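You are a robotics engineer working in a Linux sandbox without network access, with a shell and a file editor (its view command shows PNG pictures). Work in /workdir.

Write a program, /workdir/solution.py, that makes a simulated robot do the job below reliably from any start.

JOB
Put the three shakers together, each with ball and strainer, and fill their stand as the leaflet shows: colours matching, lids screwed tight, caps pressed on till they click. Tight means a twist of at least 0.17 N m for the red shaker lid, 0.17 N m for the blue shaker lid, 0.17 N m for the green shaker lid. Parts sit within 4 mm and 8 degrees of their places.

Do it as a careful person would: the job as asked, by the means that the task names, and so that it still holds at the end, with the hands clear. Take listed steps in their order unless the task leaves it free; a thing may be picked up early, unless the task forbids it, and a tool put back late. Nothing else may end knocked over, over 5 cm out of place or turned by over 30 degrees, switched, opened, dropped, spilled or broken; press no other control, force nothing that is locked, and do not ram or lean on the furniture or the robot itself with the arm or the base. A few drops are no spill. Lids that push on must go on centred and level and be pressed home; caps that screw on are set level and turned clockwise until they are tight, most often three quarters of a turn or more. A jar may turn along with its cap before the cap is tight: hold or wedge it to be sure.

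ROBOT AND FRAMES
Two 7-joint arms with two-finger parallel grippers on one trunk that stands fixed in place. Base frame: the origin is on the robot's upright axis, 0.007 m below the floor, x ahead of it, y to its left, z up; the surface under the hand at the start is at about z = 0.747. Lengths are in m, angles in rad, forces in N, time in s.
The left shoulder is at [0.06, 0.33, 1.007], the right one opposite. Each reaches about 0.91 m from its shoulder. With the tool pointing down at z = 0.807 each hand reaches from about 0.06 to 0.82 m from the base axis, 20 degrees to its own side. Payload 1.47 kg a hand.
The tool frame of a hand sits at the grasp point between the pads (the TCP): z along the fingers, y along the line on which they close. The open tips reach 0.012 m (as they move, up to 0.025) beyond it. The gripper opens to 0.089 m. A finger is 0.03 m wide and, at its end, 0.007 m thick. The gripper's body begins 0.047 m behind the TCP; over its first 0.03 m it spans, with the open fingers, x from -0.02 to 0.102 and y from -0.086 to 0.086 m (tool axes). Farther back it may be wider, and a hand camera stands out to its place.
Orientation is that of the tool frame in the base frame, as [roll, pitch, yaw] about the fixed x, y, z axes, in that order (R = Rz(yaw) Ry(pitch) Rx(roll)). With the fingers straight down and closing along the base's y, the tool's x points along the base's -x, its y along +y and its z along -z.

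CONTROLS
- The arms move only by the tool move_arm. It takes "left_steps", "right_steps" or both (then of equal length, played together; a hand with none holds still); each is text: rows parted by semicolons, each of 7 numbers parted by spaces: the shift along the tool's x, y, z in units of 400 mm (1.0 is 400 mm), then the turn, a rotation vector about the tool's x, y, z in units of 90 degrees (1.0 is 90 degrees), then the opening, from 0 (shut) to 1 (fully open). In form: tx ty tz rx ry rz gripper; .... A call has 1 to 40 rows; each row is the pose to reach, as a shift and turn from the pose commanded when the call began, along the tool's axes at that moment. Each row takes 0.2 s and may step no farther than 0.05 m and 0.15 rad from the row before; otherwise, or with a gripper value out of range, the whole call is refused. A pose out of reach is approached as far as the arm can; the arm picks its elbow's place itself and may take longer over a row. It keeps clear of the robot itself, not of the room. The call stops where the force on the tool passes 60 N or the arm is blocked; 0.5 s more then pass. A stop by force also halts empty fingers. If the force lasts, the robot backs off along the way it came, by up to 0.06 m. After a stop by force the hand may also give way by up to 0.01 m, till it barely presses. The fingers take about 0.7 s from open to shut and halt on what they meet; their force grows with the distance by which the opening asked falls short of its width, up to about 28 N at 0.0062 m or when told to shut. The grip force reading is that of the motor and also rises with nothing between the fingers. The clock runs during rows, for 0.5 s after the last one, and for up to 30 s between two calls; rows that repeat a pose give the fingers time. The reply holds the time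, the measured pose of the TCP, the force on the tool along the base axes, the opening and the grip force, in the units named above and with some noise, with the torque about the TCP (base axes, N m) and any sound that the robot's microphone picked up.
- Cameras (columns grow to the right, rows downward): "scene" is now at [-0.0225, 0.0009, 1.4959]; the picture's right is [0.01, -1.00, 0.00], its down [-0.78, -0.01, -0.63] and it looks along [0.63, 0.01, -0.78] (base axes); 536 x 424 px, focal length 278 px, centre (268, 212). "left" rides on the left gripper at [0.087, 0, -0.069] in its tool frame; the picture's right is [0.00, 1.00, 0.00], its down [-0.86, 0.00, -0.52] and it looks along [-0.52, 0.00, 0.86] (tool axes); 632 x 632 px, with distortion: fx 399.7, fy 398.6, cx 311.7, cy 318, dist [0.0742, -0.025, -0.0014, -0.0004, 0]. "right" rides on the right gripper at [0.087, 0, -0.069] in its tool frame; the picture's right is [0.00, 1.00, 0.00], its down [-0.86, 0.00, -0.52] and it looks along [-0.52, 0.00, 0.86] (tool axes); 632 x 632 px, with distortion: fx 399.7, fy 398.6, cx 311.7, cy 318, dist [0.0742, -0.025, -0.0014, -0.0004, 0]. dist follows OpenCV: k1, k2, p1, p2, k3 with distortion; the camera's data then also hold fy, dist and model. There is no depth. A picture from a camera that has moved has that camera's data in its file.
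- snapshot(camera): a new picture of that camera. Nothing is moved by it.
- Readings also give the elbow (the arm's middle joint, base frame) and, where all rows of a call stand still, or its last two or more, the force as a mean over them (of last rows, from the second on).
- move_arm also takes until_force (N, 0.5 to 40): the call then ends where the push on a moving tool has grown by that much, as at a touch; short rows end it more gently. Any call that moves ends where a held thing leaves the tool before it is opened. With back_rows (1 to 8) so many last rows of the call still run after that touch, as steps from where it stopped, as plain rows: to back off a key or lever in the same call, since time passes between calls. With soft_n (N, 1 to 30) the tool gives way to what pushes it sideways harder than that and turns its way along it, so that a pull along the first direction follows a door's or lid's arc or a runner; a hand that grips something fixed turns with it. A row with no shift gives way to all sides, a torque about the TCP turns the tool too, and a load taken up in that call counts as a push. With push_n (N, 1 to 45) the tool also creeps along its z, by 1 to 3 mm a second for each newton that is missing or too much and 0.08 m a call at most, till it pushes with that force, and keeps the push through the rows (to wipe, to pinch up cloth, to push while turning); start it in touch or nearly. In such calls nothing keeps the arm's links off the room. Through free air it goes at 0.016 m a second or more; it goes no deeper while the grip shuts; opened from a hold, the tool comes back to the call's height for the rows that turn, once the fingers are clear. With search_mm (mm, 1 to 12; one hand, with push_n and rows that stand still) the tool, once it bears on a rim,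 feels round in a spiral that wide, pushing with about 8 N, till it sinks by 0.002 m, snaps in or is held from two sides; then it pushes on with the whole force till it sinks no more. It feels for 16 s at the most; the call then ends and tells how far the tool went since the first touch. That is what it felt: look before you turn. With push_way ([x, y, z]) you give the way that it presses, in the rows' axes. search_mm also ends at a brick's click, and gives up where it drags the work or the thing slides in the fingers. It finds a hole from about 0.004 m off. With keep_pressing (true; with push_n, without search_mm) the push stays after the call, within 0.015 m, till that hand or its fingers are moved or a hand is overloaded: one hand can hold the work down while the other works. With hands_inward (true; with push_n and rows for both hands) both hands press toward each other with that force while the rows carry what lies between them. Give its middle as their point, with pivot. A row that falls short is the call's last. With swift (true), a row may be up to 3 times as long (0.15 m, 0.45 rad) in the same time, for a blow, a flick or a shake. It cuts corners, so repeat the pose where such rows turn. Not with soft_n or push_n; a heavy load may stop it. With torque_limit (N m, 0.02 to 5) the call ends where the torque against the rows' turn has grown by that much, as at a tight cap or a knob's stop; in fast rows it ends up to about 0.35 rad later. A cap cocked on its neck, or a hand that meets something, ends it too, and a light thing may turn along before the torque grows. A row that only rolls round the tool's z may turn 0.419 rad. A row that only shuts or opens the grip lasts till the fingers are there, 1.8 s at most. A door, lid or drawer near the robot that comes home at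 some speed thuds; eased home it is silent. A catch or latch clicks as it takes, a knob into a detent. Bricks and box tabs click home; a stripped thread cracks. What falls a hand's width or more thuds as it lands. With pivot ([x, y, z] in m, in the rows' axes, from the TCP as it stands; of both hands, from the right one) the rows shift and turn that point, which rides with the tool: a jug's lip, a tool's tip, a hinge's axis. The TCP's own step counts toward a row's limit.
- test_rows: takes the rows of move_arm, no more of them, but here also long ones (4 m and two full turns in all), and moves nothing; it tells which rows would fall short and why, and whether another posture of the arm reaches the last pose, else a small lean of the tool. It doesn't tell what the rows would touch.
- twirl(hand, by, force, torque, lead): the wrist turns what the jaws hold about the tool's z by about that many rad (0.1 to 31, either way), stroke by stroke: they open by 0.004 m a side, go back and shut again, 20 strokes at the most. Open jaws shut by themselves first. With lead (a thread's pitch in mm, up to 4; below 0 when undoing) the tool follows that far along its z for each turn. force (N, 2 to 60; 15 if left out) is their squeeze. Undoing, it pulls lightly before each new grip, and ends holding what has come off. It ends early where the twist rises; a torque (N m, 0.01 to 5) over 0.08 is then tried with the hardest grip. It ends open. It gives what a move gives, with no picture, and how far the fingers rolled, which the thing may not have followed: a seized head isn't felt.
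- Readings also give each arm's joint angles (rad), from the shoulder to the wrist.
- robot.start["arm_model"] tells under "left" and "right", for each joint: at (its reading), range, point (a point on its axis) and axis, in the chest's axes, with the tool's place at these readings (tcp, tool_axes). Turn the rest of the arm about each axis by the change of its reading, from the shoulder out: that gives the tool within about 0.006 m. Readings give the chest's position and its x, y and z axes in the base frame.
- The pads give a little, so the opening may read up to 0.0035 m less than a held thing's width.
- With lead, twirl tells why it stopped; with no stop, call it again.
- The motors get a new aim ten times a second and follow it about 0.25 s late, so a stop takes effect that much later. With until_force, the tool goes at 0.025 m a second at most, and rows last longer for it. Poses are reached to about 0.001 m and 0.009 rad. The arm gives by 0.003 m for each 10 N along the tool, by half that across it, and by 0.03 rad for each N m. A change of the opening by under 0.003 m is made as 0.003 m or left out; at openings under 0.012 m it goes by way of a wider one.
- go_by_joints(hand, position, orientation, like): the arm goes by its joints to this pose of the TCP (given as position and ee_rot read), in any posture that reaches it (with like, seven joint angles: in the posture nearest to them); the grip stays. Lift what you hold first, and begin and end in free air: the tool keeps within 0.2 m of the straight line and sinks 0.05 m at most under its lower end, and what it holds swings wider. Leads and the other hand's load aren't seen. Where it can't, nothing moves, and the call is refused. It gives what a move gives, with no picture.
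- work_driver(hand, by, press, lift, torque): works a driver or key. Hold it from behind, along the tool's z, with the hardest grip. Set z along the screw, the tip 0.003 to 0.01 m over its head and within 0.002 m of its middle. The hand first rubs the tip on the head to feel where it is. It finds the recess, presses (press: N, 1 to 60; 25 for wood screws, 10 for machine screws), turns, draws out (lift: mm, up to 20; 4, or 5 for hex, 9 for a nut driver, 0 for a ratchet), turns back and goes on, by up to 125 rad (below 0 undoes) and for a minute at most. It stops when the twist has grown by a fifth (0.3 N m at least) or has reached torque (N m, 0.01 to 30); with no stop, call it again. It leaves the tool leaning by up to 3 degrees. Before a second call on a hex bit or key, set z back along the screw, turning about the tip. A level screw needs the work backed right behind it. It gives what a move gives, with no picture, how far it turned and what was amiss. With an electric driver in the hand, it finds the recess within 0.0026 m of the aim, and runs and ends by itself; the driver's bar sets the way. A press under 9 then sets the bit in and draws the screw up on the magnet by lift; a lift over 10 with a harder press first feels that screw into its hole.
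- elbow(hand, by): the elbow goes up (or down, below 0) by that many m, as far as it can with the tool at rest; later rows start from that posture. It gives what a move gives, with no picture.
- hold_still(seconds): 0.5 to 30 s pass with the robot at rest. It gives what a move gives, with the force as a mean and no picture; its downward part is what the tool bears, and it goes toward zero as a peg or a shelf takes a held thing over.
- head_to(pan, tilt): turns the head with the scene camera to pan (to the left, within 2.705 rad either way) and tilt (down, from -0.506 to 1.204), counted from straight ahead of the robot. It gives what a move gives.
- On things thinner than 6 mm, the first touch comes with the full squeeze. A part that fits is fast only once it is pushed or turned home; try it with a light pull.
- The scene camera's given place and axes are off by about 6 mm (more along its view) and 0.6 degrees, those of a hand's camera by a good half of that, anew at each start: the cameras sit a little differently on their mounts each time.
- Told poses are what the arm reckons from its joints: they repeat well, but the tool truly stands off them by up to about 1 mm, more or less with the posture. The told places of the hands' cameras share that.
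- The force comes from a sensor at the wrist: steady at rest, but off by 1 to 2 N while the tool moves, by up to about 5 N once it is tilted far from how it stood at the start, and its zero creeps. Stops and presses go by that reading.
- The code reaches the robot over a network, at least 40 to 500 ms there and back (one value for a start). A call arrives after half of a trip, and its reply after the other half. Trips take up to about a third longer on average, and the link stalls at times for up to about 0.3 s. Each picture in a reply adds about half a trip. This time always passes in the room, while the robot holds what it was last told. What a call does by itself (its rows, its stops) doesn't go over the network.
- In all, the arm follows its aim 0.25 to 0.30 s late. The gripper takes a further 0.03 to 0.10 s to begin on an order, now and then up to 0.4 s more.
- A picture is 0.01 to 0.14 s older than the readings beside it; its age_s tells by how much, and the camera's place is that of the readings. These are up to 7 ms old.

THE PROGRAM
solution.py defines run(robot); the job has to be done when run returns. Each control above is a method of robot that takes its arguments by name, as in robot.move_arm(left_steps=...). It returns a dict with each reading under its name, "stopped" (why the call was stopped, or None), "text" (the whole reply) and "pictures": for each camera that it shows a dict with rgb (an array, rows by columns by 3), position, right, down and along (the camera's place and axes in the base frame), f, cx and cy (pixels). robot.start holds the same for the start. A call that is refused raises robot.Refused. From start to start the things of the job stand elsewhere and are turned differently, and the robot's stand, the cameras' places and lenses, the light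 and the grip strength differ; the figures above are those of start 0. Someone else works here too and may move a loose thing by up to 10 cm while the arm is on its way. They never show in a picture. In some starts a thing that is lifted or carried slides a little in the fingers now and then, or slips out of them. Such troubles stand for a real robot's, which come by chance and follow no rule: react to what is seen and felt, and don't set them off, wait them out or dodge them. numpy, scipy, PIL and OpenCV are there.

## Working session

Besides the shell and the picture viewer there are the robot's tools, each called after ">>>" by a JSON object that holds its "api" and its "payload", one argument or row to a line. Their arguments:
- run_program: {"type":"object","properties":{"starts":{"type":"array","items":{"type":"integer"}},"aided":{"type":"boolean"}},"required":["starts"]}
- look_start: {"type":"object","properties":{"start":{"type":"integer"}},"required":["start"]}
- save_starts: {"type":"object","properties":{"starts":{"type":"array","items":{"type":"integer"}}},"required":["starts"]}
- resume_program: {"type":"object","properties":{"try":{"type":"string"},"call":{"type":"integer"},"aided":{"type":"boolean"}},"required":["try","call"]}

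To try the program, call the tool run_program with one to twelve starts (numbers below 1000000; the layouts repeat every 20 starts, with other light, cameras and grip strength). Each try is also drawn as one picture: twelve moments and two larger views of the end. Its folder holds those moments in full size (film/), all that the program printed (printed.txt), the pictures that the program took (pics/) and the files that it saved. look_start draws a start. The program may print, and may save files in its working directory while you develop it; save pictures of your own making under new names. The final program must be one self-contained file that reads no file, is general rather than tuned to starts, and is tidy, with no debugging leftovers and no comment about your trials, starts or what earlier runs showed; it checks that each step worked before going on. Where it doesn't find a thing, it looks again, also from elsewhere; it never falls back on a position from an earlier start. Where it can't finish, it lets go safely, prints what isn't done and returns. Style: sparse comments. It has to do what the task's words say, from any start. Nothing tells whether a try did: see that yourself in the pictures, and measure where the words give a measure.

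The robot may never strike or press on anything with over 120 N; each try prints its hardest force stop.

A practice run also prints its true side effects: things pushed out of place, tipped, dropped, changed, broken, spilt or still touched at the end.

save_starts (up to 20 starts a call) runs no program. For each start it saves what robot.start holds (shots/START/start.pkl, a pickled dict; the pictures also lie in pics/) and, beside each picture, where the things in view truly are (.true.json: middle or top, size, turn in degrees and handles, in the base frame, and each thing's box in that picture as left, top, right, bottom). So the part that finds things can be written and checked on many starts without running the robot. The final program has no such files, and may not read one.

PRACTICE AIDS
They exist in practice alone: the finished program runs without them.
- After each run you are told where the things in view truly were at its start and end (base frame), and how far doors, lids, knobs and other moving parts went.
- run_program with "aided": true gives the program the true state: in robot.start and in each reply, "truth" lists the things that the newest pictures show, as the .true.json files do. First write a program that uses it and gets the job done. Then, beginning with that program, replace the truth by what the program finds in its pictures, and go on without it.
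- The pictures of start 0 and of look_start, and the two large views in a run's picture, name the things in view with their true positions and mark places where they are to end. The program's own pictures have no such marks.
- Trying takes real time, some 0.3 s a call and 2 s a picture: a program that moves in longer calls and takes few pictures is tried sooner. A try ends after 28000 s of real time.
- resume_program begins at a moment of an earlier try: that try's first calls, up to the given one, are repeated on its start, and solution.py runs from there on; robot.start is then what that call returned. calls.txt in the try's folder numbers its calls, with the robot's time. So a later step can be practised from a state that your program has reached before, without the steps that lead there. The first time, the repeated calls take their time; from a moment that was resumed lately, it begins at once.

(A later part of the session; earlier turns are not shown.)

```bash
cd /workdir && ls && ls runs | tail -20 && wc -l src/*.py
```

```text
build.sh
data
dev
pics
runs
shots
solution.py
src
start0
026_start80
026_start81
026_start82
026_start83
027_start81
028_start83
029_start80
030_start83
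031_start80
032_start83
033_start84
033_start85
033_start86
033_start87
033_start88
033_start89
033_start90
033_start91
033_start92
033_start93
  291 src/a_model.py
  407 src/b_vision.py
  287 src/c_motion.py
  131 src/d_table.py
  518 src/e_job.py
 1634 total
```

```bash
cd /workdir && cat src/c_motion.py
```

```text
@dataclass
class Pose:
    """A tool pose with level jaws: the fingers lean outward by the tilt, in the direction of the yaw."""
    place: np.ndarray
    yaw: float = 0.0
    tilt: float = 0.0

    @property
    def axes(self):
        c, s, ct, st = np.cos(self.yaw), np.sin(self.yaw), np.cos(self.tilt), np.sin(self.tilt)
        return np.array([[c * ct, s, c * st], [s * ct, -c, s * st], [st, 0, -ct]])

    @property
    def ahead(self):
        return np.array([np.cos(self.yaw), np.sin(self.yaw), 0.0])

    def shifted(self, by):
        return replace(self, place=self.place + by)

    def towards(self, end, step, swing):
        """Even steps from here to the end pose."""
        way, yaw, tilt = end.place - self.place, end.yaw - self.yaw, end.tilt - self.tilt
        n = 1 + int(max(np.linalg.norm(way) / step, np.hypot(yaw, tilt) / swing))
        return [Pose(self.place + s * way, self.yaw + s * yaw, self.tilt + s * tilt) for s in np.arange(1, n + 1) / n]


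def grip_pose(thing, yaw, tilt, grip=None):
    width, height, depth = grip or thing.grip
    lowest = thing.bottom + FINGER_ROOM / (1 + thing.fallen) + depth * np.cos(tilt) + 0.015 * abs(np.sin(tilt))
    pose = Pose(thing.at(height), yaw, tilt)
    return pose.shifted(pose.axes[:, 2] * (depth - tip_length(width)) + UP * max(0, lowest - pose.place[2]))


def eye_pose(eye, yaw, tilt):
    pose = Pose(np.array(eye, float), yaw, tilt)
    return pose.shifted(-pose.axes @ CAMERA)


@cache
def hand_points(width):
    y, tip = width / 2, tip_length(width)
    blocks = (((-0.015, 0.015), (y, y + 0.007), (tip - 0.012, tip), 0.008),
              ((-0.015, 0.015), (y, y + 0.014), (tip - 0.042, tip - 0.012), 0.015),
              ((-0.015, 0.015), (y, y + 0.021), (tip - 0.06, tip - 0.042), 0.015),
              ((-0.02, 0.02), (0.01, y + 0.043), (-0.085, -0.047), 0.02),
              ((-0.055, 0.04), (0.012, 0.052), (-0.325, -0.077), 0.026),
              ((0.02, 0.112), (0.008, 0.025), (-0.11, -0.053), 0.02))
    half = np.vstack([corners(*(np.linspace(a, b, 2 + int((b - a) / step - 0.01)) for a, b in spans))
                      for *spans, step in blocks])
    return np.vstack([half, half * (1, -1, 1)])


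class Link:
    """The robot and its latest readings."""

    def __init__(self, robot):
        self.robot, self.reply = robot, robot.start

    def ask(self, control, **arguments):
        try:
            return getattr(self.robot, control)(**arguments)
        except self.robot.Refused as refusal:
            raise Trouble(f"{control} was refused ({refusal})") from None

    def move(self, control, **arguments):
        self.reply = self.ask(control, **arguments)
        return self.reply

    def picture(self, camera):
        return self.ask("snapshot", camera=camera)["pictures"][camera]


class Hand:
    def __init__(self, link, name):
        self.link, self.name, self.side = link, name, SIDES[name]
        self.shoulder = np.array([0.06, 0.33 * self.side, 1.007])
        self.home = Pose(np.array([0.3, 0.5 * self.side, 1.1]))
        self.camera = Camera()
        self.opening = OPEN
        self.load = self.in_hand = self.aim = self.pose = None
        self.heard = ""
        self.sync(self.roll)

    def reading(self, name):
        return np.array(self.link.reply[f"{self.name}_{name}"], float)

    def sync(self, yaw):
        """Takes the measured pose for the commanded one, with the full turns of this yaw."""
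        place, axes = self.aim = self.tool
        measured = np.arctan2(axes[0, 1], -axes[1, 1])
        self.pose = Pose(place, yaw + wrap(measured - yaw), np.arctan2(axes[2, 0], -axes[2, 2]))

    @property
    def roll(self):
        return self.side * self.reading("joint angles")[6]

    @property
    def tool(self):
        return self.reading("position"), Rotation.from_euler("xyz", self.reading("ee_rot")).as_matrix()

    @property
    def links(self):
        """Points inside the wrist and the forearm, from the joint angles."""
        model, joints = self.link.robot.start["arm_model"][self.name], []
        axes, shift = np.eye(3), np.array(self.link.robot.start["chest position"])
        for point, axis, angle in zip(model["point"], model["axis"], self.reading("joint angles") - model["at"]):
            joints.append((axes @ point + shift, self.side * axes @ axis))
            axes = axes @ turn(np.multiply(axis, angle))
            shift = joints[-1][0] - axes @ point
        (_, back), (wrist, outward) = joints[4:6]
        return wrist + np.array([(0, -0.025), (0, 0.055), (0.06, 0.055), (0.11, 0.03), (0.15, 0), (0.22, 0), (0.3, 0)]) @ (back, outward)

    def take(self, thing):
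        """Notes where the thing sits in the fingers."""
        place, axes = self.tool
        self.heard = ""
        self.load, self.in_hand = thing, replace(thing, foot=(thing.foot - place) @ axes, axes=axes.T @ thing.axes)

    def carrying(self, foot, yaw, lean=0.0):
        """The pose that holds the load with its foot at this place, upright or leaning back."""
        axis = self.in_hand.axes[:, 2]
        pose = Pose(foot, yaw, MID_TILT + wrap(np.arctan2(axis[0], -axis[2]) - MID_TILT) + lean)
        return pose.shifted(-pose.axes @ self.in_hand.foot)

    def look(self):
        return View(self.link.picture(self.name), self.camera, self.tool, float(self.reading("width")))

    def play(self, poses, **options):
        place, axes = self.aim
        rows = np.array([(*(pose.place - place) @ axes / 0.4, *Rotation.from_matrix(axes.T @ pose.axes).as_rotvec() / (np.pi / 2))
                         for pose in poses])
        parts = 1 + int(max(np.linalg.norm(rows[0, :3]) / 0.12, np.linalg.norm(rows[0, 3:]) / 0.094))
        rows = np.vstack([np.outer(np.arange(1, parts) / parts, rows[0]), rows])
        steps = ";".join(" ".join(f"{value:.6f}" for value in (*row, min(self.opening / OPEN, 1.0))) for row in rows)
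        reply = self.link.move("move_arm", **{f"{self.name}_steps": steps}, **options)
        place, axes = self.tool
        self.pose = poses[-1]
        self.heard += reply["text"].partition("heard:")[2].partition("\n")[0]
        miss = place - self.pose.place, Rotation.from_matrix(axes @ self.pose.axes.T).as_rotvec()
        arrived = not reply["stopped"] and np.linalg.norm(miss[0]) < 0.005 and np.linalg.norm(miss[1]) < 0.05
        if arrived:
            # Each call lands with its own small error, so only a part of the miss belongs to the aim.
            self.aim = self.pose.place + 0.4 * miss[0], turn(0.4 * miss[1]) @ self.pose.axes
        else:
            self.sync(min(poses, key=lambda pose: np.linalg.norm(pose.place - place) + np.linalg.norm(pose.axes - axes)).yaw)
        if self.load:
            self.load.foot, self.load.axes = place + axes @ self.in_hand.foot, axes @ self.in_hand.axes
            if self.reading("width") < self.load.grip[0] - 0.007:
                lost, self.load = self.load, None
                raise Trouble(f"the {lost} slipped out of the fingers")
        return arrived

    def follow(self, path, step=0.035, swing=0.13, **options):
        """Moves through the poses and tells whether it got to the last."""
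        poses = [pose for start, end in zip([self.pose] + path, path) for pose in start.towards(end, step, swing)]
        poses.append(path[-1])
        count = min(38, int(2.8 / swing))
        return all(self.play(poses[i:i + count], **options) for i in range(0, len(poses), count))

    def go(self, *path, **options):
        if not self.follow(list(path), **options):
            raise Trouble(f"the {self.name} arm fell short ({self.link.reply['stopped'] or 'out of reach'})")

    def lower(self, pose, step=0.005):
        """Sinks towards the pose until it touches something. Gives the height that is left."""
        for _ in range(4):
            before = self.pose.place[2]
            if self.follow([pose], step=step, swing=0.07, until_force=3 + 200 * step) or before - self.pose.place[2] < 0.0015:
                break
            if self.pose.place[2] - pose.place[2] < 0.005:
                break
        return self.tool[0][2] - pose.place[2]

    def screw(self, by, torque):
        """Turns what is between the jaws clockwise, stroke by stroke. Tells whether the twist rose to the torque."""
        offset = self.pose.yaw - self.roll
        reply = self.link.move("twirl", hand=self.name, by=by, lead=PITCH * 1000, torque=torque, force=20)
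        dev_say(self, f"   twirl {reply['stopped']} {reply.get('fingers rolled')} dz {(self.tool[0][2] - self.pose.place[2]) * 1000:.1f}")  #DEV
        self.sync(offset + self.roll)
        return "torque" in (reply["stopped"] or "")

    @property
    def twisted(self):
        forearm, wrist = self.reading("joint angles")[4:6]
        return abs(forearm) > 1.8 or wrist < 0

    def unwind(self):
        """Brings the arm, at home, back into its usual posture, if need be by way of a place nearby."""
        turned = Rotation.from_matrix(self.home.axes).as_euler("xyz").tolist()
        for shift in ((0, 0, 0), (0.12, 0, 0.06), (0.1, -0.15, 0.12), (0, 0.08, 0.15)):
            if np.abs(self.reading("joint angles") - REST).max() > 0.6:
                with suppress(Trouble):
                    place = self.home.place + np.multiply(shift, (1, self.side, 1))
                    self.link.move("go_by_joints", hand=self.name, position=place.tolist(), orientation=turned, like=list(REST))
                    self.sync(0.0)
                    self.go(self.home)

    def raise_elbow(self, height):
        by = height - self.reading("elbow")[2]
        if by > 0.01:
            self.link.move("elbow", hand=self.name, by=float(by))
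            self.aim = self.tool

    def jaws(self, opening):
        self.opening = opening
        self.play([self.pose] * 4)
        return float(self.reading("width"))

    def bearing(self, place):
        return np.arctan2(place[1] - self.shoulder[1], place[0] - self.shoulder[0])

    def wrist(self, pose):
        along = pose.axes[:, 2]
        flange = pose.place - 0.247 * along
        back = self.shoulder - flange
        return flange + 0.076 * unit(back - along * (back @ along))

    def slack(self, pose):
        """How much farther the arm could stretch, or fold. The upper arm doesn't swing inward of straight ahead."""
        way = self.wrist(pose) - self.shoulder
        stretch, inward = np.linalg.norm(way), max(0.11, 0.09 * way[0] - self.side * way[1])
        along = np.sqrt(max(stretch ** 2 - inward ** 2, 0))
        return min(0.338 - np.hypot(along - 0.293, inward - 0.0525), stretch - 0.17)

    def within_reach(self, pose):
        for _ in range(60):
            if self.slack(pose) >= 0:
                break
            inward = np.sign(gap(self.wrist(pose), self.shoulder) - 0.3) * unit((self.shoulder - pose.place) * (1, 1, 0))
            pose = pose.shifted(0.004 * inward)
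        return pose

    def clearance(self, pose, width, obstacles, load=None):
        points = hand_points(round(float(min(width, OPEN)), 3))
        if load:
            points = np.vstack([points, load.skin()])
        points = points @ pose.axes.T + pose.place
        wrist = self.wrist(pose)
        back = unit(self.shoulder + UP * 0.1 - wrist)
        ways = np.outer((0, 0.06, 0.12, 0.18), back), np.outer((-0.07, -0.14), pose.axes[:, 2])
        hanging = pose.place - pose.axes @ (0.076 * (pose.tilt < 1.5), 0, 0.247)
        forearm = np.vstack([wrist + np.vstack(ways) - 0.025 * self.side * np.cross(UP, back), hanging])
        spine = pose.place - np.outer((0.04, 0.13, 0.22), pose.axes[:, 2])
        room = 0.1
        for thing in obstacles:
            rough = thing.distance(np.vstack([forearm, spine, points[-1]]))
            room = min(room, rough[:7].min() - 0.065, thing.distance(points).min() if rough[7:].min() < 0.16 else room)
        return room

    def route(self, end, obstacles):
        """The lowest way to the pose that keeps clear of things."""
        load = self.in_hand if self.load else None
        width = self.reading("width") if load else max(self.opening, self.reading("width"))
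        wanted = min(0.025, *(0.8 * self.clearance(pose, width, obstacles, load) for pose in (self.pose, end)))
        low, best = max(self.pose.place[2], end.place[2]), (-1.0, None)
        for z in np.arange(low, max(low, 1.12) + 0.05, 0.04):
            turns = [self.pose] + [pose.shifted(UP * (z - pose.place[2])) for pose in (self.pose, end)] + [end]
            legs = [[self.within_reach(pose) for pose in a.towards(b, 0.034, 0.125)] for a, b in zip(turns, turns[1:])]
            room = min(self.clearance(pose, width, obstacles, load) for leg in legs for pose in leg)
            if room > best[0]:
                best = room, [pose for leg in legs for pose in leg + leg[-1:]] + [end]
            if room >= wanted:
                break
        if best[0] < min(0.003, wanted - 0.003):
            raise Trouble(f"there is no clear way for the {self.name} hand")
        return best[1]

    def best_yaw(self, thing, tilt, room, obstacles, budget):
        """The cost and yaw of the best grip on the thing with this tilt, with the jaws opened by room."""
        bearing, best = self.bearing(thing.foot), (np.inf, None)
        offs = sorted(np.arange(-11, 12) * 0.2, key=abs)
        if thing.fallen and thing.lean < 3:
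            offs = [wrap(np.arctan2(thing.axes[1, 2], thing.axes[0, 2]) + np.pi * (tilt > MID_TILT) - bearing)]
        for off in offs:
            cost = abs(off) * (0.15 + 0.4 * abs(tilt))
            if cost >= min(budget, best[0]) or abs(off) * max(abs(tilt), 0.45) > 1.1:
                break
            pose = grip_pose(thing, bearing + off, tilt)
            slack = min(self.slack(pose), self.slack(pose.shifted(UP * HOVER)))
            if slack > 0:
                clear = self.clearance(pose, thing.grip[0] + room, obstacles)
                cost += 12 * max(0, 0.03 - slack) + (max(0, 0.026 - clear) / 0.018) ** 2
                if clear > 0.005 and cost < best[0]:
                    best = cost, pose.yaw
        return best
```

```bash
cd /workdir && sed -n 1,420p src/e_job.py
```

```text
@dataclass
class Choice:
    hand: Hand
    tilt: float
    yaw_from: float
    yaw_to: float


@dataclass
class Hold:
    """A grip on a cup from the side, and the things that have to make room for screwing its lid on."""
    hand: Hand
    pose: Pose
    blocking: list


class Mover:
    """Looks at things and carries them about."""

    def __init__(self, robot):
        self.link = Link(robot)
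        self.hands = [Hand(self.link, name) for name in SIDES]
        self.table = Table()
        self.tried = []

    def other(self, hand):
        return self.hands[hand is self.hands[0]]

    def wake(self):
        for hand in self.hands:
            raised = hand.pose.shifted(UP * (hand.home.place[2] - hand.pose.place[2]))
            hand.go(raised, raised, replace(hand.home, yaw=raised.yaw / 2), hand.home)
            hand.unwind()

    def park(self, hand):
        if hand.pose is not hand.home:
            hand.go(*hand.route(hand.home, self.table.besides(hand.load)))
            hand.unwind()

    def travel(self, hand, pose):
        if self.other(hand).opening:
            self.park(self.other(hand))
        for _ in range(2):
            if hand.follow(hand.route(pose, self.table.besides(hand.load))):
                return
            if self.link.reply["stopped"]:
                break
        raise Trouble(f"the {hand.name} arm fell short")

    def rise(self, hand, height=HOVER):
        hand.follow([hand.within_reach(hand.pose.shifted(UP * height))], step=0.015)

    def survey(self, *doubtful):
        views = []
        for shift in ((0, 0, 0), (0.06, 0.07, -0.02), (-0.06, -0.09, -0.02)):
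            for hand in self.hands:
                self.park(hand)
                hand.opening = OPEN
                for x, y, z, yaw, tilt in SURVEY:
                    eye = (np.array([x, y, z]) + shift) * (1, hand.side, 1)
                    with suppress(Trouble):
                        self.travel(hand, hand.within_reach(eye_pose(eye, yaw * hand.side, tilt)))
                    views.append(hand.look())
                self.park(hand)
            try:
                if self.table.area is not None:
                    return self.table.take_stock(views, doubtful)
                return self.table.discover(views, View(self.link.picture("scene"), Camera()))
            except Trouble as trouble:
                print(f"{trouble}; looking again")
        raise Trouble("not every part could be found")

    def sight(self, view, thing):
        """Notes where the thing is now and tells how far off it was."""
        before = thing.foot
        if not self.table.confirm([view], thing):
            raise Trouble(f"the {thing} is not where it was")
        return gap(before, thing.foot)

    def choose(self, thing, base, obstacles=None):
        """The best hand and grip to take the thing to its seat on the base, if there is any."""
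        obstacles = [other for other in obstacles or self.table.things if other is not thing]
        around_thing = [other for other in obstacles if other.kind in BOXES or gap(other.foot, thing.foot) > 0.012]
        around_seat = [other for other in obstacles if other.kind in BOXES or other is not base]
        least, best = 10.0, None
        for tilt, hand in product([t for t in TILTS if t <= (1.0 if thing.fallen else MOST_TILT[thing.kind])], self.hands):
            cost = 0.5 * self.tried.count((hand, tilt))
            if thing.fallen:
                cost_to, yaw_to = 2 - 3 * abs(tilt - MID_TILT) + 0.5 * (tilt > MID_TILT), None
            else:
                cost += 1.5 * abs(tilt) + 0.3 * (tilt < 0)
                cost_to, yaw_to = hand.best_yaw(seated(thing, base), tilt, LET_GO, around_seat, least - cost)
            cost_from, yaw_from = hand.best_yaw(thing, tilt, GAPE, around_thing, least - cost - cost_to)
            if cost + cost_to + cost_from < least:
                least, best = cost + cost_to + cost_from, Choice(hand, tilt, yaw_from, yaw_to)
        return best

    def can_sink(self, hand, drop):
        """Whether the arm, as it is posed now, can sink by the drop without touching anything."""
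        links = hand.links - UP * drop
        room = min(links[:, 2].min() - self.table.floor, *(thing.distance(links).min() - 0.016 for thing in self.table.things))
        if room < 0.065: dev_say(hand, f"   ! arm room {room:.3f} {hand.reading('joint angles')}")  #DEV
        return room > LINK_RADIUS + 0.004

    def grasp(self, hand, thing, yaw, tilt, grip=None, hover=HOVER):
        width = (grip or thing.grip)[0]
        if hand.twisted or grip is SIDE_GRIP:
            self.park(hand)
        hand.opening = width + GAPE
        self.travel(hand, grip_pose(thing, yaw, tilt, grip).shifted(UP * hover))
        if grip is SIDE_GRIP:
            hand.raise_elbow(self.table.floor + 0.4)
        self.sight(hand.look(), thing)
        for drop in np.arange(hover, 0.001, -HOVER):
            if not self.can_sink(hand, drop):
                raise Moved(f"the {hand.name} arm has no room")
            if hand.lower(grip_pose(thing, yaw, tilt, grip).shifted(UP * (drop - HOVER))) > 0.004:
                raise Trouble(f"something is in the way at the {thing}")
        from_above = thing.foot
        if self.sight(hand.look(), thing) > (0.008 if thing.kind == "ball" else 0.002):
            hand.go(grip_pose(thing, yaw, tilt, grip))
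        else:
            thing.foot = from_above
        if abs(hand.jaws(0) - width) > 0.004:
            raise Trouble(f"the fingers missed the {thing}")
        # The shut fingers hide most of a ball or a strainer.
        if thing.kind != "ball" and not self.table.confirm([hand.look()], thing) and thing.kind != "strainer":
            raise Trouble(f"the {thing} sits badly in the fingers")

    def check_load(self, hand, view):
        """Notes whether the load has slid in the fingers."""
        thing = hand.load
        if thing.kind not in ("ball", "strainer"):
            seen, share = fit([view], thing, SLIDING, 0.006, frame=hand.tool[1])
            dev_held(hand, thing, seen, share)  #DEV
            if share > SURE and max(np.linalg.norm(seen.at(z) - thing.at(z)) for z in (0, thing.height)) > 0.0022:
                thing.put(seen)
                hand.take(thing)

    def set_down(self, hand, base, yaw):
        """Lines the load up over its seat and lowers it until it sits, trying other ways if it catches on a rim."""
        thing = hand.load
        entry = 0.0 if base.kind == thing.kind else base.at(base.height)[2] - seated(thing, base).foot[2]
        beyond = 0.0 if thing.kind == "ball" and entry else 0.006

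        def over_seat(height, ahead=0.0, aside=0.0, dip=0.0):
            return hand.carrying(seated(thing, base).foot + turn(UP * yaw) @ (ahead, aside, height), yaw, dip)

        for attempt, (ahead, aside) in enumerate(NUDGES if entry else NUDGES[:2]):
            self.travel(hand, over_seat(entry + 0.02, -0.05 * (base.kind != "stand" and entry > 0)))
            view = hand.look()
            self.check_load(hand, view)
            if entry:
                self.sight(view, base)
            hand.go(*(over_seat(entry + height, ahead, aside) for height in (0.02, 0.02, 0.009)), step=0.015)
            if entry and (thing.kind == "lid" or (attempt and thing.radius > 0.02)):
                pull = 1 if thing.kind == "lid" else -1
                path = [over_seat(entry + height, ahead + pull * shift, aside, dip) for height, shift, dip in np.repeat(HOOK, 2, axis=0)]
                hand.follow(path, step=0.002, swing=0.04, until_force=3)
            above = hand.lower(over_seat(-beyond, ahead, aside), 0.002) - beyond
            dev_say(hand, f"   set above {above * 1000:.1f}")  #DEV
            if above < (0.5 * entry or 0.009):
                return
            hand.go(over_seat(entry + 0.02, ahead, aside))
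        raise Trouble(f"the {thing} doesn't go into its place")

    def let_go(self, hand):
        narrow, hand.load = hand.reading("width") < 0.02, None
        hand.jaws(hand.reading("width") + (0.007 if narrow else LET_GO))
        self.rise(hand)

    def check_seat(self, hand, thing, base):
        seat = seated(thing, base)
        thing.put(seat)
        if thing.kind == "ball" and base.kind == "cup":
            self.travel(hand, hand.within_reach(eye_pose(base.at(0.3), hand.pose.yaw, max(hand.pose.tilt, 0.45))))
            wire = wire_in(hand.look(), base)
            dev_say(hand, f"   wire {wire:.2f}")  #DEV
            if wire < 0.08:
                raise Trouble(f"the ball is not in the {base}")
        elif base.kind != "shaker":
            if not self.table.confirm([hand.look()], thing, FREE if thing.colour in COLOURS and thing.kind != "cap" else STANDING):
                raise Trouble(f"the {thing} is not in its place")
            if thing.lean > 0.12 or gap(thing.foot, seat.foot) > 0.009 or thing.foot[2] - seat.foot[2] > 0.006:
                raise Moved(f"the {thing} sits askew")
            thing.foot, thing.axes = np.array([*thing.middle[:2], seat.foot[2]]), seat.axes

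    def transfer(self, thing, base):
        """Takes the thing to its seat on the base, by way of a free place if no single grip will do."""
        self.arrange(thing, lambda place: self.choose(place, base, self.table.besides(thing)))
        choice = self.choose(thing, base)
        if choice is None:
            raise Moved(f"the {thing} is hard to get at")
        hand = choice.hand
        dev_say(hand, f"{thing} {thing.foot.round(3)[:2]} -> {base} {seated(thing, base).foot.round(3)[:2]} {hand.name} t{choice.tilt} y{choice.yaw_from:.1f} {choice.yaw_to:.1f}")  #DEV
        self.tried.append((hand, choice.tilt))
        self.grasp(hand, thing, choice.yaw_from, choice.tilt)
        hand.take(thing)
        self.rise(hand)
        self.set_down(hand, base, choice.yaw_to)
        self.let_go(hand)
        self.check_seat(hand, thing, base)
        thing.fast = thing.kind == "cap" and "snap" in hand.heard
        self.tried.clear()

    def arrange(self, thing, suits):
        """Moves the thing to a free place that suits, unless its own does."""
        if not suits(thing):
            self.unblock(thing)
            for place in self.table.free_places(thing):
                if suits(place) and self.choose(thing, place):
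                    return self.transfer(thing, place)
            raise Trouble(f"there is no room to handle the {thing}")

    def unblock(self, thing):
        """Moves away the neighbours that keep the hands from the thing."""
        if self.choose(thing, thing):
            return
        near = [other for other in self.table.besides(thing) if self.table.is_loose(other) and gap(other.foot, thing.middle) < 0.3]
        movable = [other for other in near if not other.fallen and self.choose(other, other)]
        choice = self.choose(thing, thing, self.table.besides(*movable))
        if choice is None:
            raise Trouble(f"the {thing} can't be gripped where it is")
        room = partial(choice.hand.clearance, grip_pose(thing, choice.yaw_from, choice.tilt), thing.grip[0] + GAPE)
        for other in movable:
            if room([other]) < 0.01:
                self.arrange(other, lambda at: room([at]) > 0.03)
        raise Moved(f"the {thing} was hemmed in")

    def put_aside(self, hand):
        """Puts the load on a free place: on its foot if the hand can tilt nearly far enough, else on its side."""
        thing, upright = hand.load, hand.carrying(UP, 0).tilt
        places = self.table.free_places(thing)
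        self.rise(hand, 2 * HOVER)
        for budget, span in product((0.4, 10.0), (0.7, 0.5, 0.25)):
            span += 4 * thing.grip[1]
            lean = np.clip(upright, MID_TILT - span, MID_TILT + span) - upright
            if 0.7 < abs(lean) < np.pi / 2 and thing.kind != "strainer":
                lean = np.sign(lean) * np.pi / 2
            below = replace(thing, foot=np.zeros(3), axes=turn((0, lean, 0))).bottom
            for place in places:
                yaw = hand.best_yaw(place, upright + lean, GAPE, self.table.besides(thing), budget)[1]
                if yaw is not None:
                    pose = hand.carrying(place.foot - UP * (below + 0.006), yaw, lean)
                    self.travel(hand, hand.within_reach(Pose(place.at(0.22), yaw, min(hand.pose.tilt, pose.tilt))))
                    self.travel(hand, pose.shifted(UP * HOVER))
                    if self.can_sink(hand, HOVER):
                        hand.lower(pose, 0.002)
                        dev_say(hand, f"   aside {place.foot[:2]} y{yaw:.1f} t{pose.tilt:.2f} lean {lean:.2f} above {(hand.tool[0] - pose.place)[2] * 1000 - 6:.1f}")  #DEV
                        return self.let_go(hand)
        raise Trouble(f"there is no room to put the {thing} down")

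    def stand_up(self, thing):
        """Turns a fallen thing towards upright, as far as one grip allows."""
        while thing.kind == "cup" and thing.contents:
            self.table.unpack(thing)
        self.unblock(thing)
        choice = self.choose(thing, thing)
        hand = choice.hand
        dev_say(hand, f"stand up {thing} {thing.middle.round(3)} lean {thing.lean:.2f} {hand.name} t{choice.tilt} y{choice.yaw_from:.1f}")  #DEV
        self.tried.append((hand, choice.tilt))
        self.grasp(hand, thing, choice.yaw_from, choice.tilt)
        if thing.kind == "cap" and thing.lean < 2 and choice.tilt < MID_TILT:
            view, twin = hand.look(), thing.moved(HALF_TURN)
            dev_say(hand, f"   twin {weigh([view], twin, TURNING)[0]:.0f} {weigh([view], thing, TURNING)[0]:.0f}")  #DEV
            if weigh([view], twin, TURNING)[0] > weigh([view], thing, TURNING)[0]:
                thing.put(twin)
                return self.let_go(hand)
        hand.take(thing)
        self.put_aside(hand)
        self.tried.clear()
        self.survey(thing)

    def free_hands(self):
        """Puts down what the hands hold and takes them out of the way."""
        for hand in sorted(self.hands, key=lambda hand: hand.pose.tilt):
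            if hand.load:
                with suppress(Trouble):
                    self.put_aside(hand)
            if hand.load:
                hand.lower(hand.pose.shifted(UP * (self.table.floor - hand.load.bottom)))
            if not hand.opening:
                self.let_go(hand)
            if hand.pose is not hand.home:
                self.rise(hand, max(0, self.table.floor + 0.24 - hand.pose.place[2]))
            self.park(hand)


class Job(Mover):
    """The leaflet's steps."""

    def place_stand(self):
        """Draws the stand nearer if a hole is out of reach, and takes out what its cups would bar."""
        table, stand = self.table, self.table.stand
        way = unit(np.array([-stand.foot[0], 0.1 - stand.foot[1], 0]))
        for pull in np.arange(0, 0.26, 0.02):
            if self.can_fill(replace(stand, foot=stand.foot + way * pull)):
                break
        else:
            raise Trouble("the stand is out of reach")
        if pull:
            lane = [replace(stand, foot=stand.foot + way * s) for s in np.linspace(0, pull + 0.02, 5)]
            for thing in filter(table.is_loose, table.things):
                if min(ghost.distance(thing.at(0.01)) for ghost in lane) < thing.radius + 0.008:
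                    self.arrange(thing, lambda at: min(ghost.distance(at.at(0.01)) for ghost in lane) > at.radius + 0.03)
            self.pull_stand(way * (pull + 0.02))
        cups = [seated(Thing("shaker", colour, None), stand) for colour in COLOURS]
        for thing in [thing for thing in table.things if table.is_loose(thing) and thing.kind != "cup"]:
            later = cups + [other for other in table.besides(thing) if other.kind != "cup"]
            self.arrange(thing, lambda at: self.choose(at, at, later))
        table.ready = True

    def can_fill(self, stand):
        shakers = [seated(Thing("shaker", colour, None), stand) for colour in COLOURS]
        fixed = [self.table.things[0], stand] + shakers
        loads = [seated(Thing("tub", "white", None), stand)] + shakers
        loads += [seated(Thing(kind, "white", None), shaker) for kind in ("strainer", "cap") for shaker in shakers]
        return all(self.choose(thing, thing, [other for other in fixed if gap(other.foot, thing.foot) > 0.012]) for thing in loads)

    def pull_stand(self, by):
        """Pinches the wall beside the nearest empty hole and slides the stand along."""
        stand, grips = self.table.stand, []
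        for (x, _), side, tilt, hand in product(HOLES.values(), (1, -1), (0.0, 0.25, 0.5), self.hands):
            ahead = stand.axes[:, 0] * np.sign(stand.axes[:, 0] @ (stand.foot - hand.shoulder))
            wall = replace(stand, foot=stand.world(np.array([x, side * 0.033, 0])))
            pose = grip_pose(wall, np.arctan2(ahead[1], ahead[0]), tilt)
            if hand.slack(pose.shifted(UP * HOVER)) > 0.01 and hand.clearance(pose, 0.046, self.table.besides(stand)) > 0.008:
                grips.append((tilt + 3 * wall.foot[0], hand, stand.local(wall.foot), pose))
        if not grips:
            raise Trouble("the stand can't be gripped")
        _, hand, wall, pose = min(grips, key=lambda grip: grip[0])
        hand.opening = 0.046
        self.travel(hand, pose.shifted(UP * HOVER))
        self.sight(hand.look(), stand)
        pose = grip_pose(replace(stand, foot=stand.world(wall)), pose.yaw, pose.tilt)
        gripped = hand.lower(pose) < 0.004 and abs(hand.jaws(0) - GRIPS["stand"][0]) < 0.005
        arrived = gripped and hand.follow([pose.shifted(by)], step=0.006, until_force=20)
        dev_say(hand, f"pull {by} {gripped} {arrived}")  #DEV
        stand.foot = stand.foot + (hand.pose.place - pose.place) * (1, 1, 0)
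        hand.jaws(0.04)
        self.rise(hand)
        self.sight(hand.look(), stand)
        if not arrived:
            raise Trouble("the stand didn't come along")

    def hold_at(self, place, others):
        """The best way to hold a cup at this place while the other hand turns its lid, if there is any."""
        holds, top = [], grip_pose(replace(place, kind="shaker"), 0, 0).shifted(UP * HOVER)
        close = [thing for thing in others if thing.distance(place.at(0.15)) < 0.085 or thing.distance(place.at(0.01)) < 0.045]
        for hand, yaw in product(self.hands, (1.57, 1.35, 1.8, 1.2, 2.0)):
            pose = grip_pose(place, -hand.side * yaw, np.pi / 2, SIDE_GRIP)
            flange = pose.place - 0.247 * pose.ahead
            bent = flange[0] > 0.3 and yaw + hand.side * hand.bearing(flange) > 1.2
            if bent and self.other(hand).slack(top) > 0.012 and hand.slack(pose) > 0.02:
                blocking = [thing for thing in others if thing in close or hand.clearance(pose, OPEN, [thing]) < 0.012]
                if all(map(self.table.is_loose, blocking)):
                    holds.append(Hold(hand, pose, blocking))
        return min(holds, key=lambda hold: len(hold.blocking) + 2 * self.tried.count((hold.hand, hold.pose.yaw)), default=None)

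    def make_room(self, place, hold):
        for thing in hold.blocking:
            self.arrange(thing, lambda at: hold.hand.clearance(hold.pose, OPEN, [at]) > 0.03 and gap(at.foot, place.foot) > 0.12)

    def take_out(self, cup):
        """Puts the cup on a cleared place where one hand can hold it and the other turn its lid."""
        options = []
        for place in self.table.free_places(cup, 0.0):
            nearby = [replace(place, foot=place.foot + (x, y, 0)) for x, y in ((0, 0), (0.004, 0.004), (0.004, -0.004), (-0.005, 0))]
            holds = list(takewhile(bool, (self.hold_at(near, self.table.besides(cup)) for near in nearby)))
            if len(holds) == len(nearby):
                options.append((max(len(hold.blocking) for hold in holds), place, holds[0]))
                if not options[-1][0]:
                    break
        if not options:
            raise Trouble("there is no room to screw a lid on")
        _, place, hold = min(options, key=lambda option: option[0])
        self.make_room(place, hold)
        self.transfer(cup, place)

    def add(self, kind, colour):
        vessel = self.table.vessel(colour)
        if kind == "lid" and not self.hold_at(vessel, self.table.besides(vessel)):
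            self.take_out(vessel)
        parts = sorted(self.table.get(kind, colour), key=lambda part: (gap(part.foot, vessel.foot) > 0.02, -part.foot[1]))
        part = next((part for part in parts if self.choose(part, vessel)), None) or next(
            (part for part in parts if self.choose(part, part)), parts[0])
        self.transfer(part, vessel)
        self.table.pack(vessel, part)

    def tighten(self, colour):
        """One hand holds the cup from the side while the other turns the lid."""
        shaker = self.table.vessel(colour)
        hold = self.hold_at(shaker, self.table.besides(shaker))
        if not hold:
            return self.take_out(shaker)
        self.make_room(shaker, hold)
        holder, hand = hold.hand, self.other(hold.hand)
        self.tried.append((holder, hold.pose.yaw))
        self.grasp(holder, shaker, hold.pose.yaw, np.pi / 2, SIDE_GRIP, 3 * HOVER)
        dev_say(holder, f"holding {holder.name} yaw {hold.pose.yaw} q {holder.reading('joint angles')} elbow {holder.reading('elbow')}")  #DEV
        lid = seated(shaker.contents[-1], shaker)
        over = grip_pose(shaker, hand.bearing(shaker.foot), 0, SCREW_GRIP).shifted(UP * 0.04)
        hand.opening = SCREW_GRIP[0] + 0.016
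        self.travel(hand, over)
        if not self.table.confirm([hand.look()], lid, others=()):
            raise Trouble(f"the {lid} is not on its cup")
        grip = grip_pose(replace(shaker, foot=np.array([*lid.foot[:2], self.table.floor])), over.yaw + 1.0, 0, SCREW_GRIP)
        hand.go(grip.shifted(UP * 0.04))
        if hand.lower(grip) > 0.004:
            raise Trouble(f"something is in the way at the {lid}")
        tight = hand.screw(16, TIGHT)
        self.rise(hand)
        self.travel(hand, over)
        home = self.table.confirm([hand.look()], lid, others=()) and lid.foot[2] - self.table.floor < DRUMS["shaker"][1][1] + 0.0035
        dev_say(hand, f"   lid at {(lid.foot[2] - self.table.floor) * 1000:.1f}")  #DEV
        shaker.foot = np.array([*lid.foot[:2], self.table.floor])
        self.park(hand)
        holder.jaws(OPEN)
```

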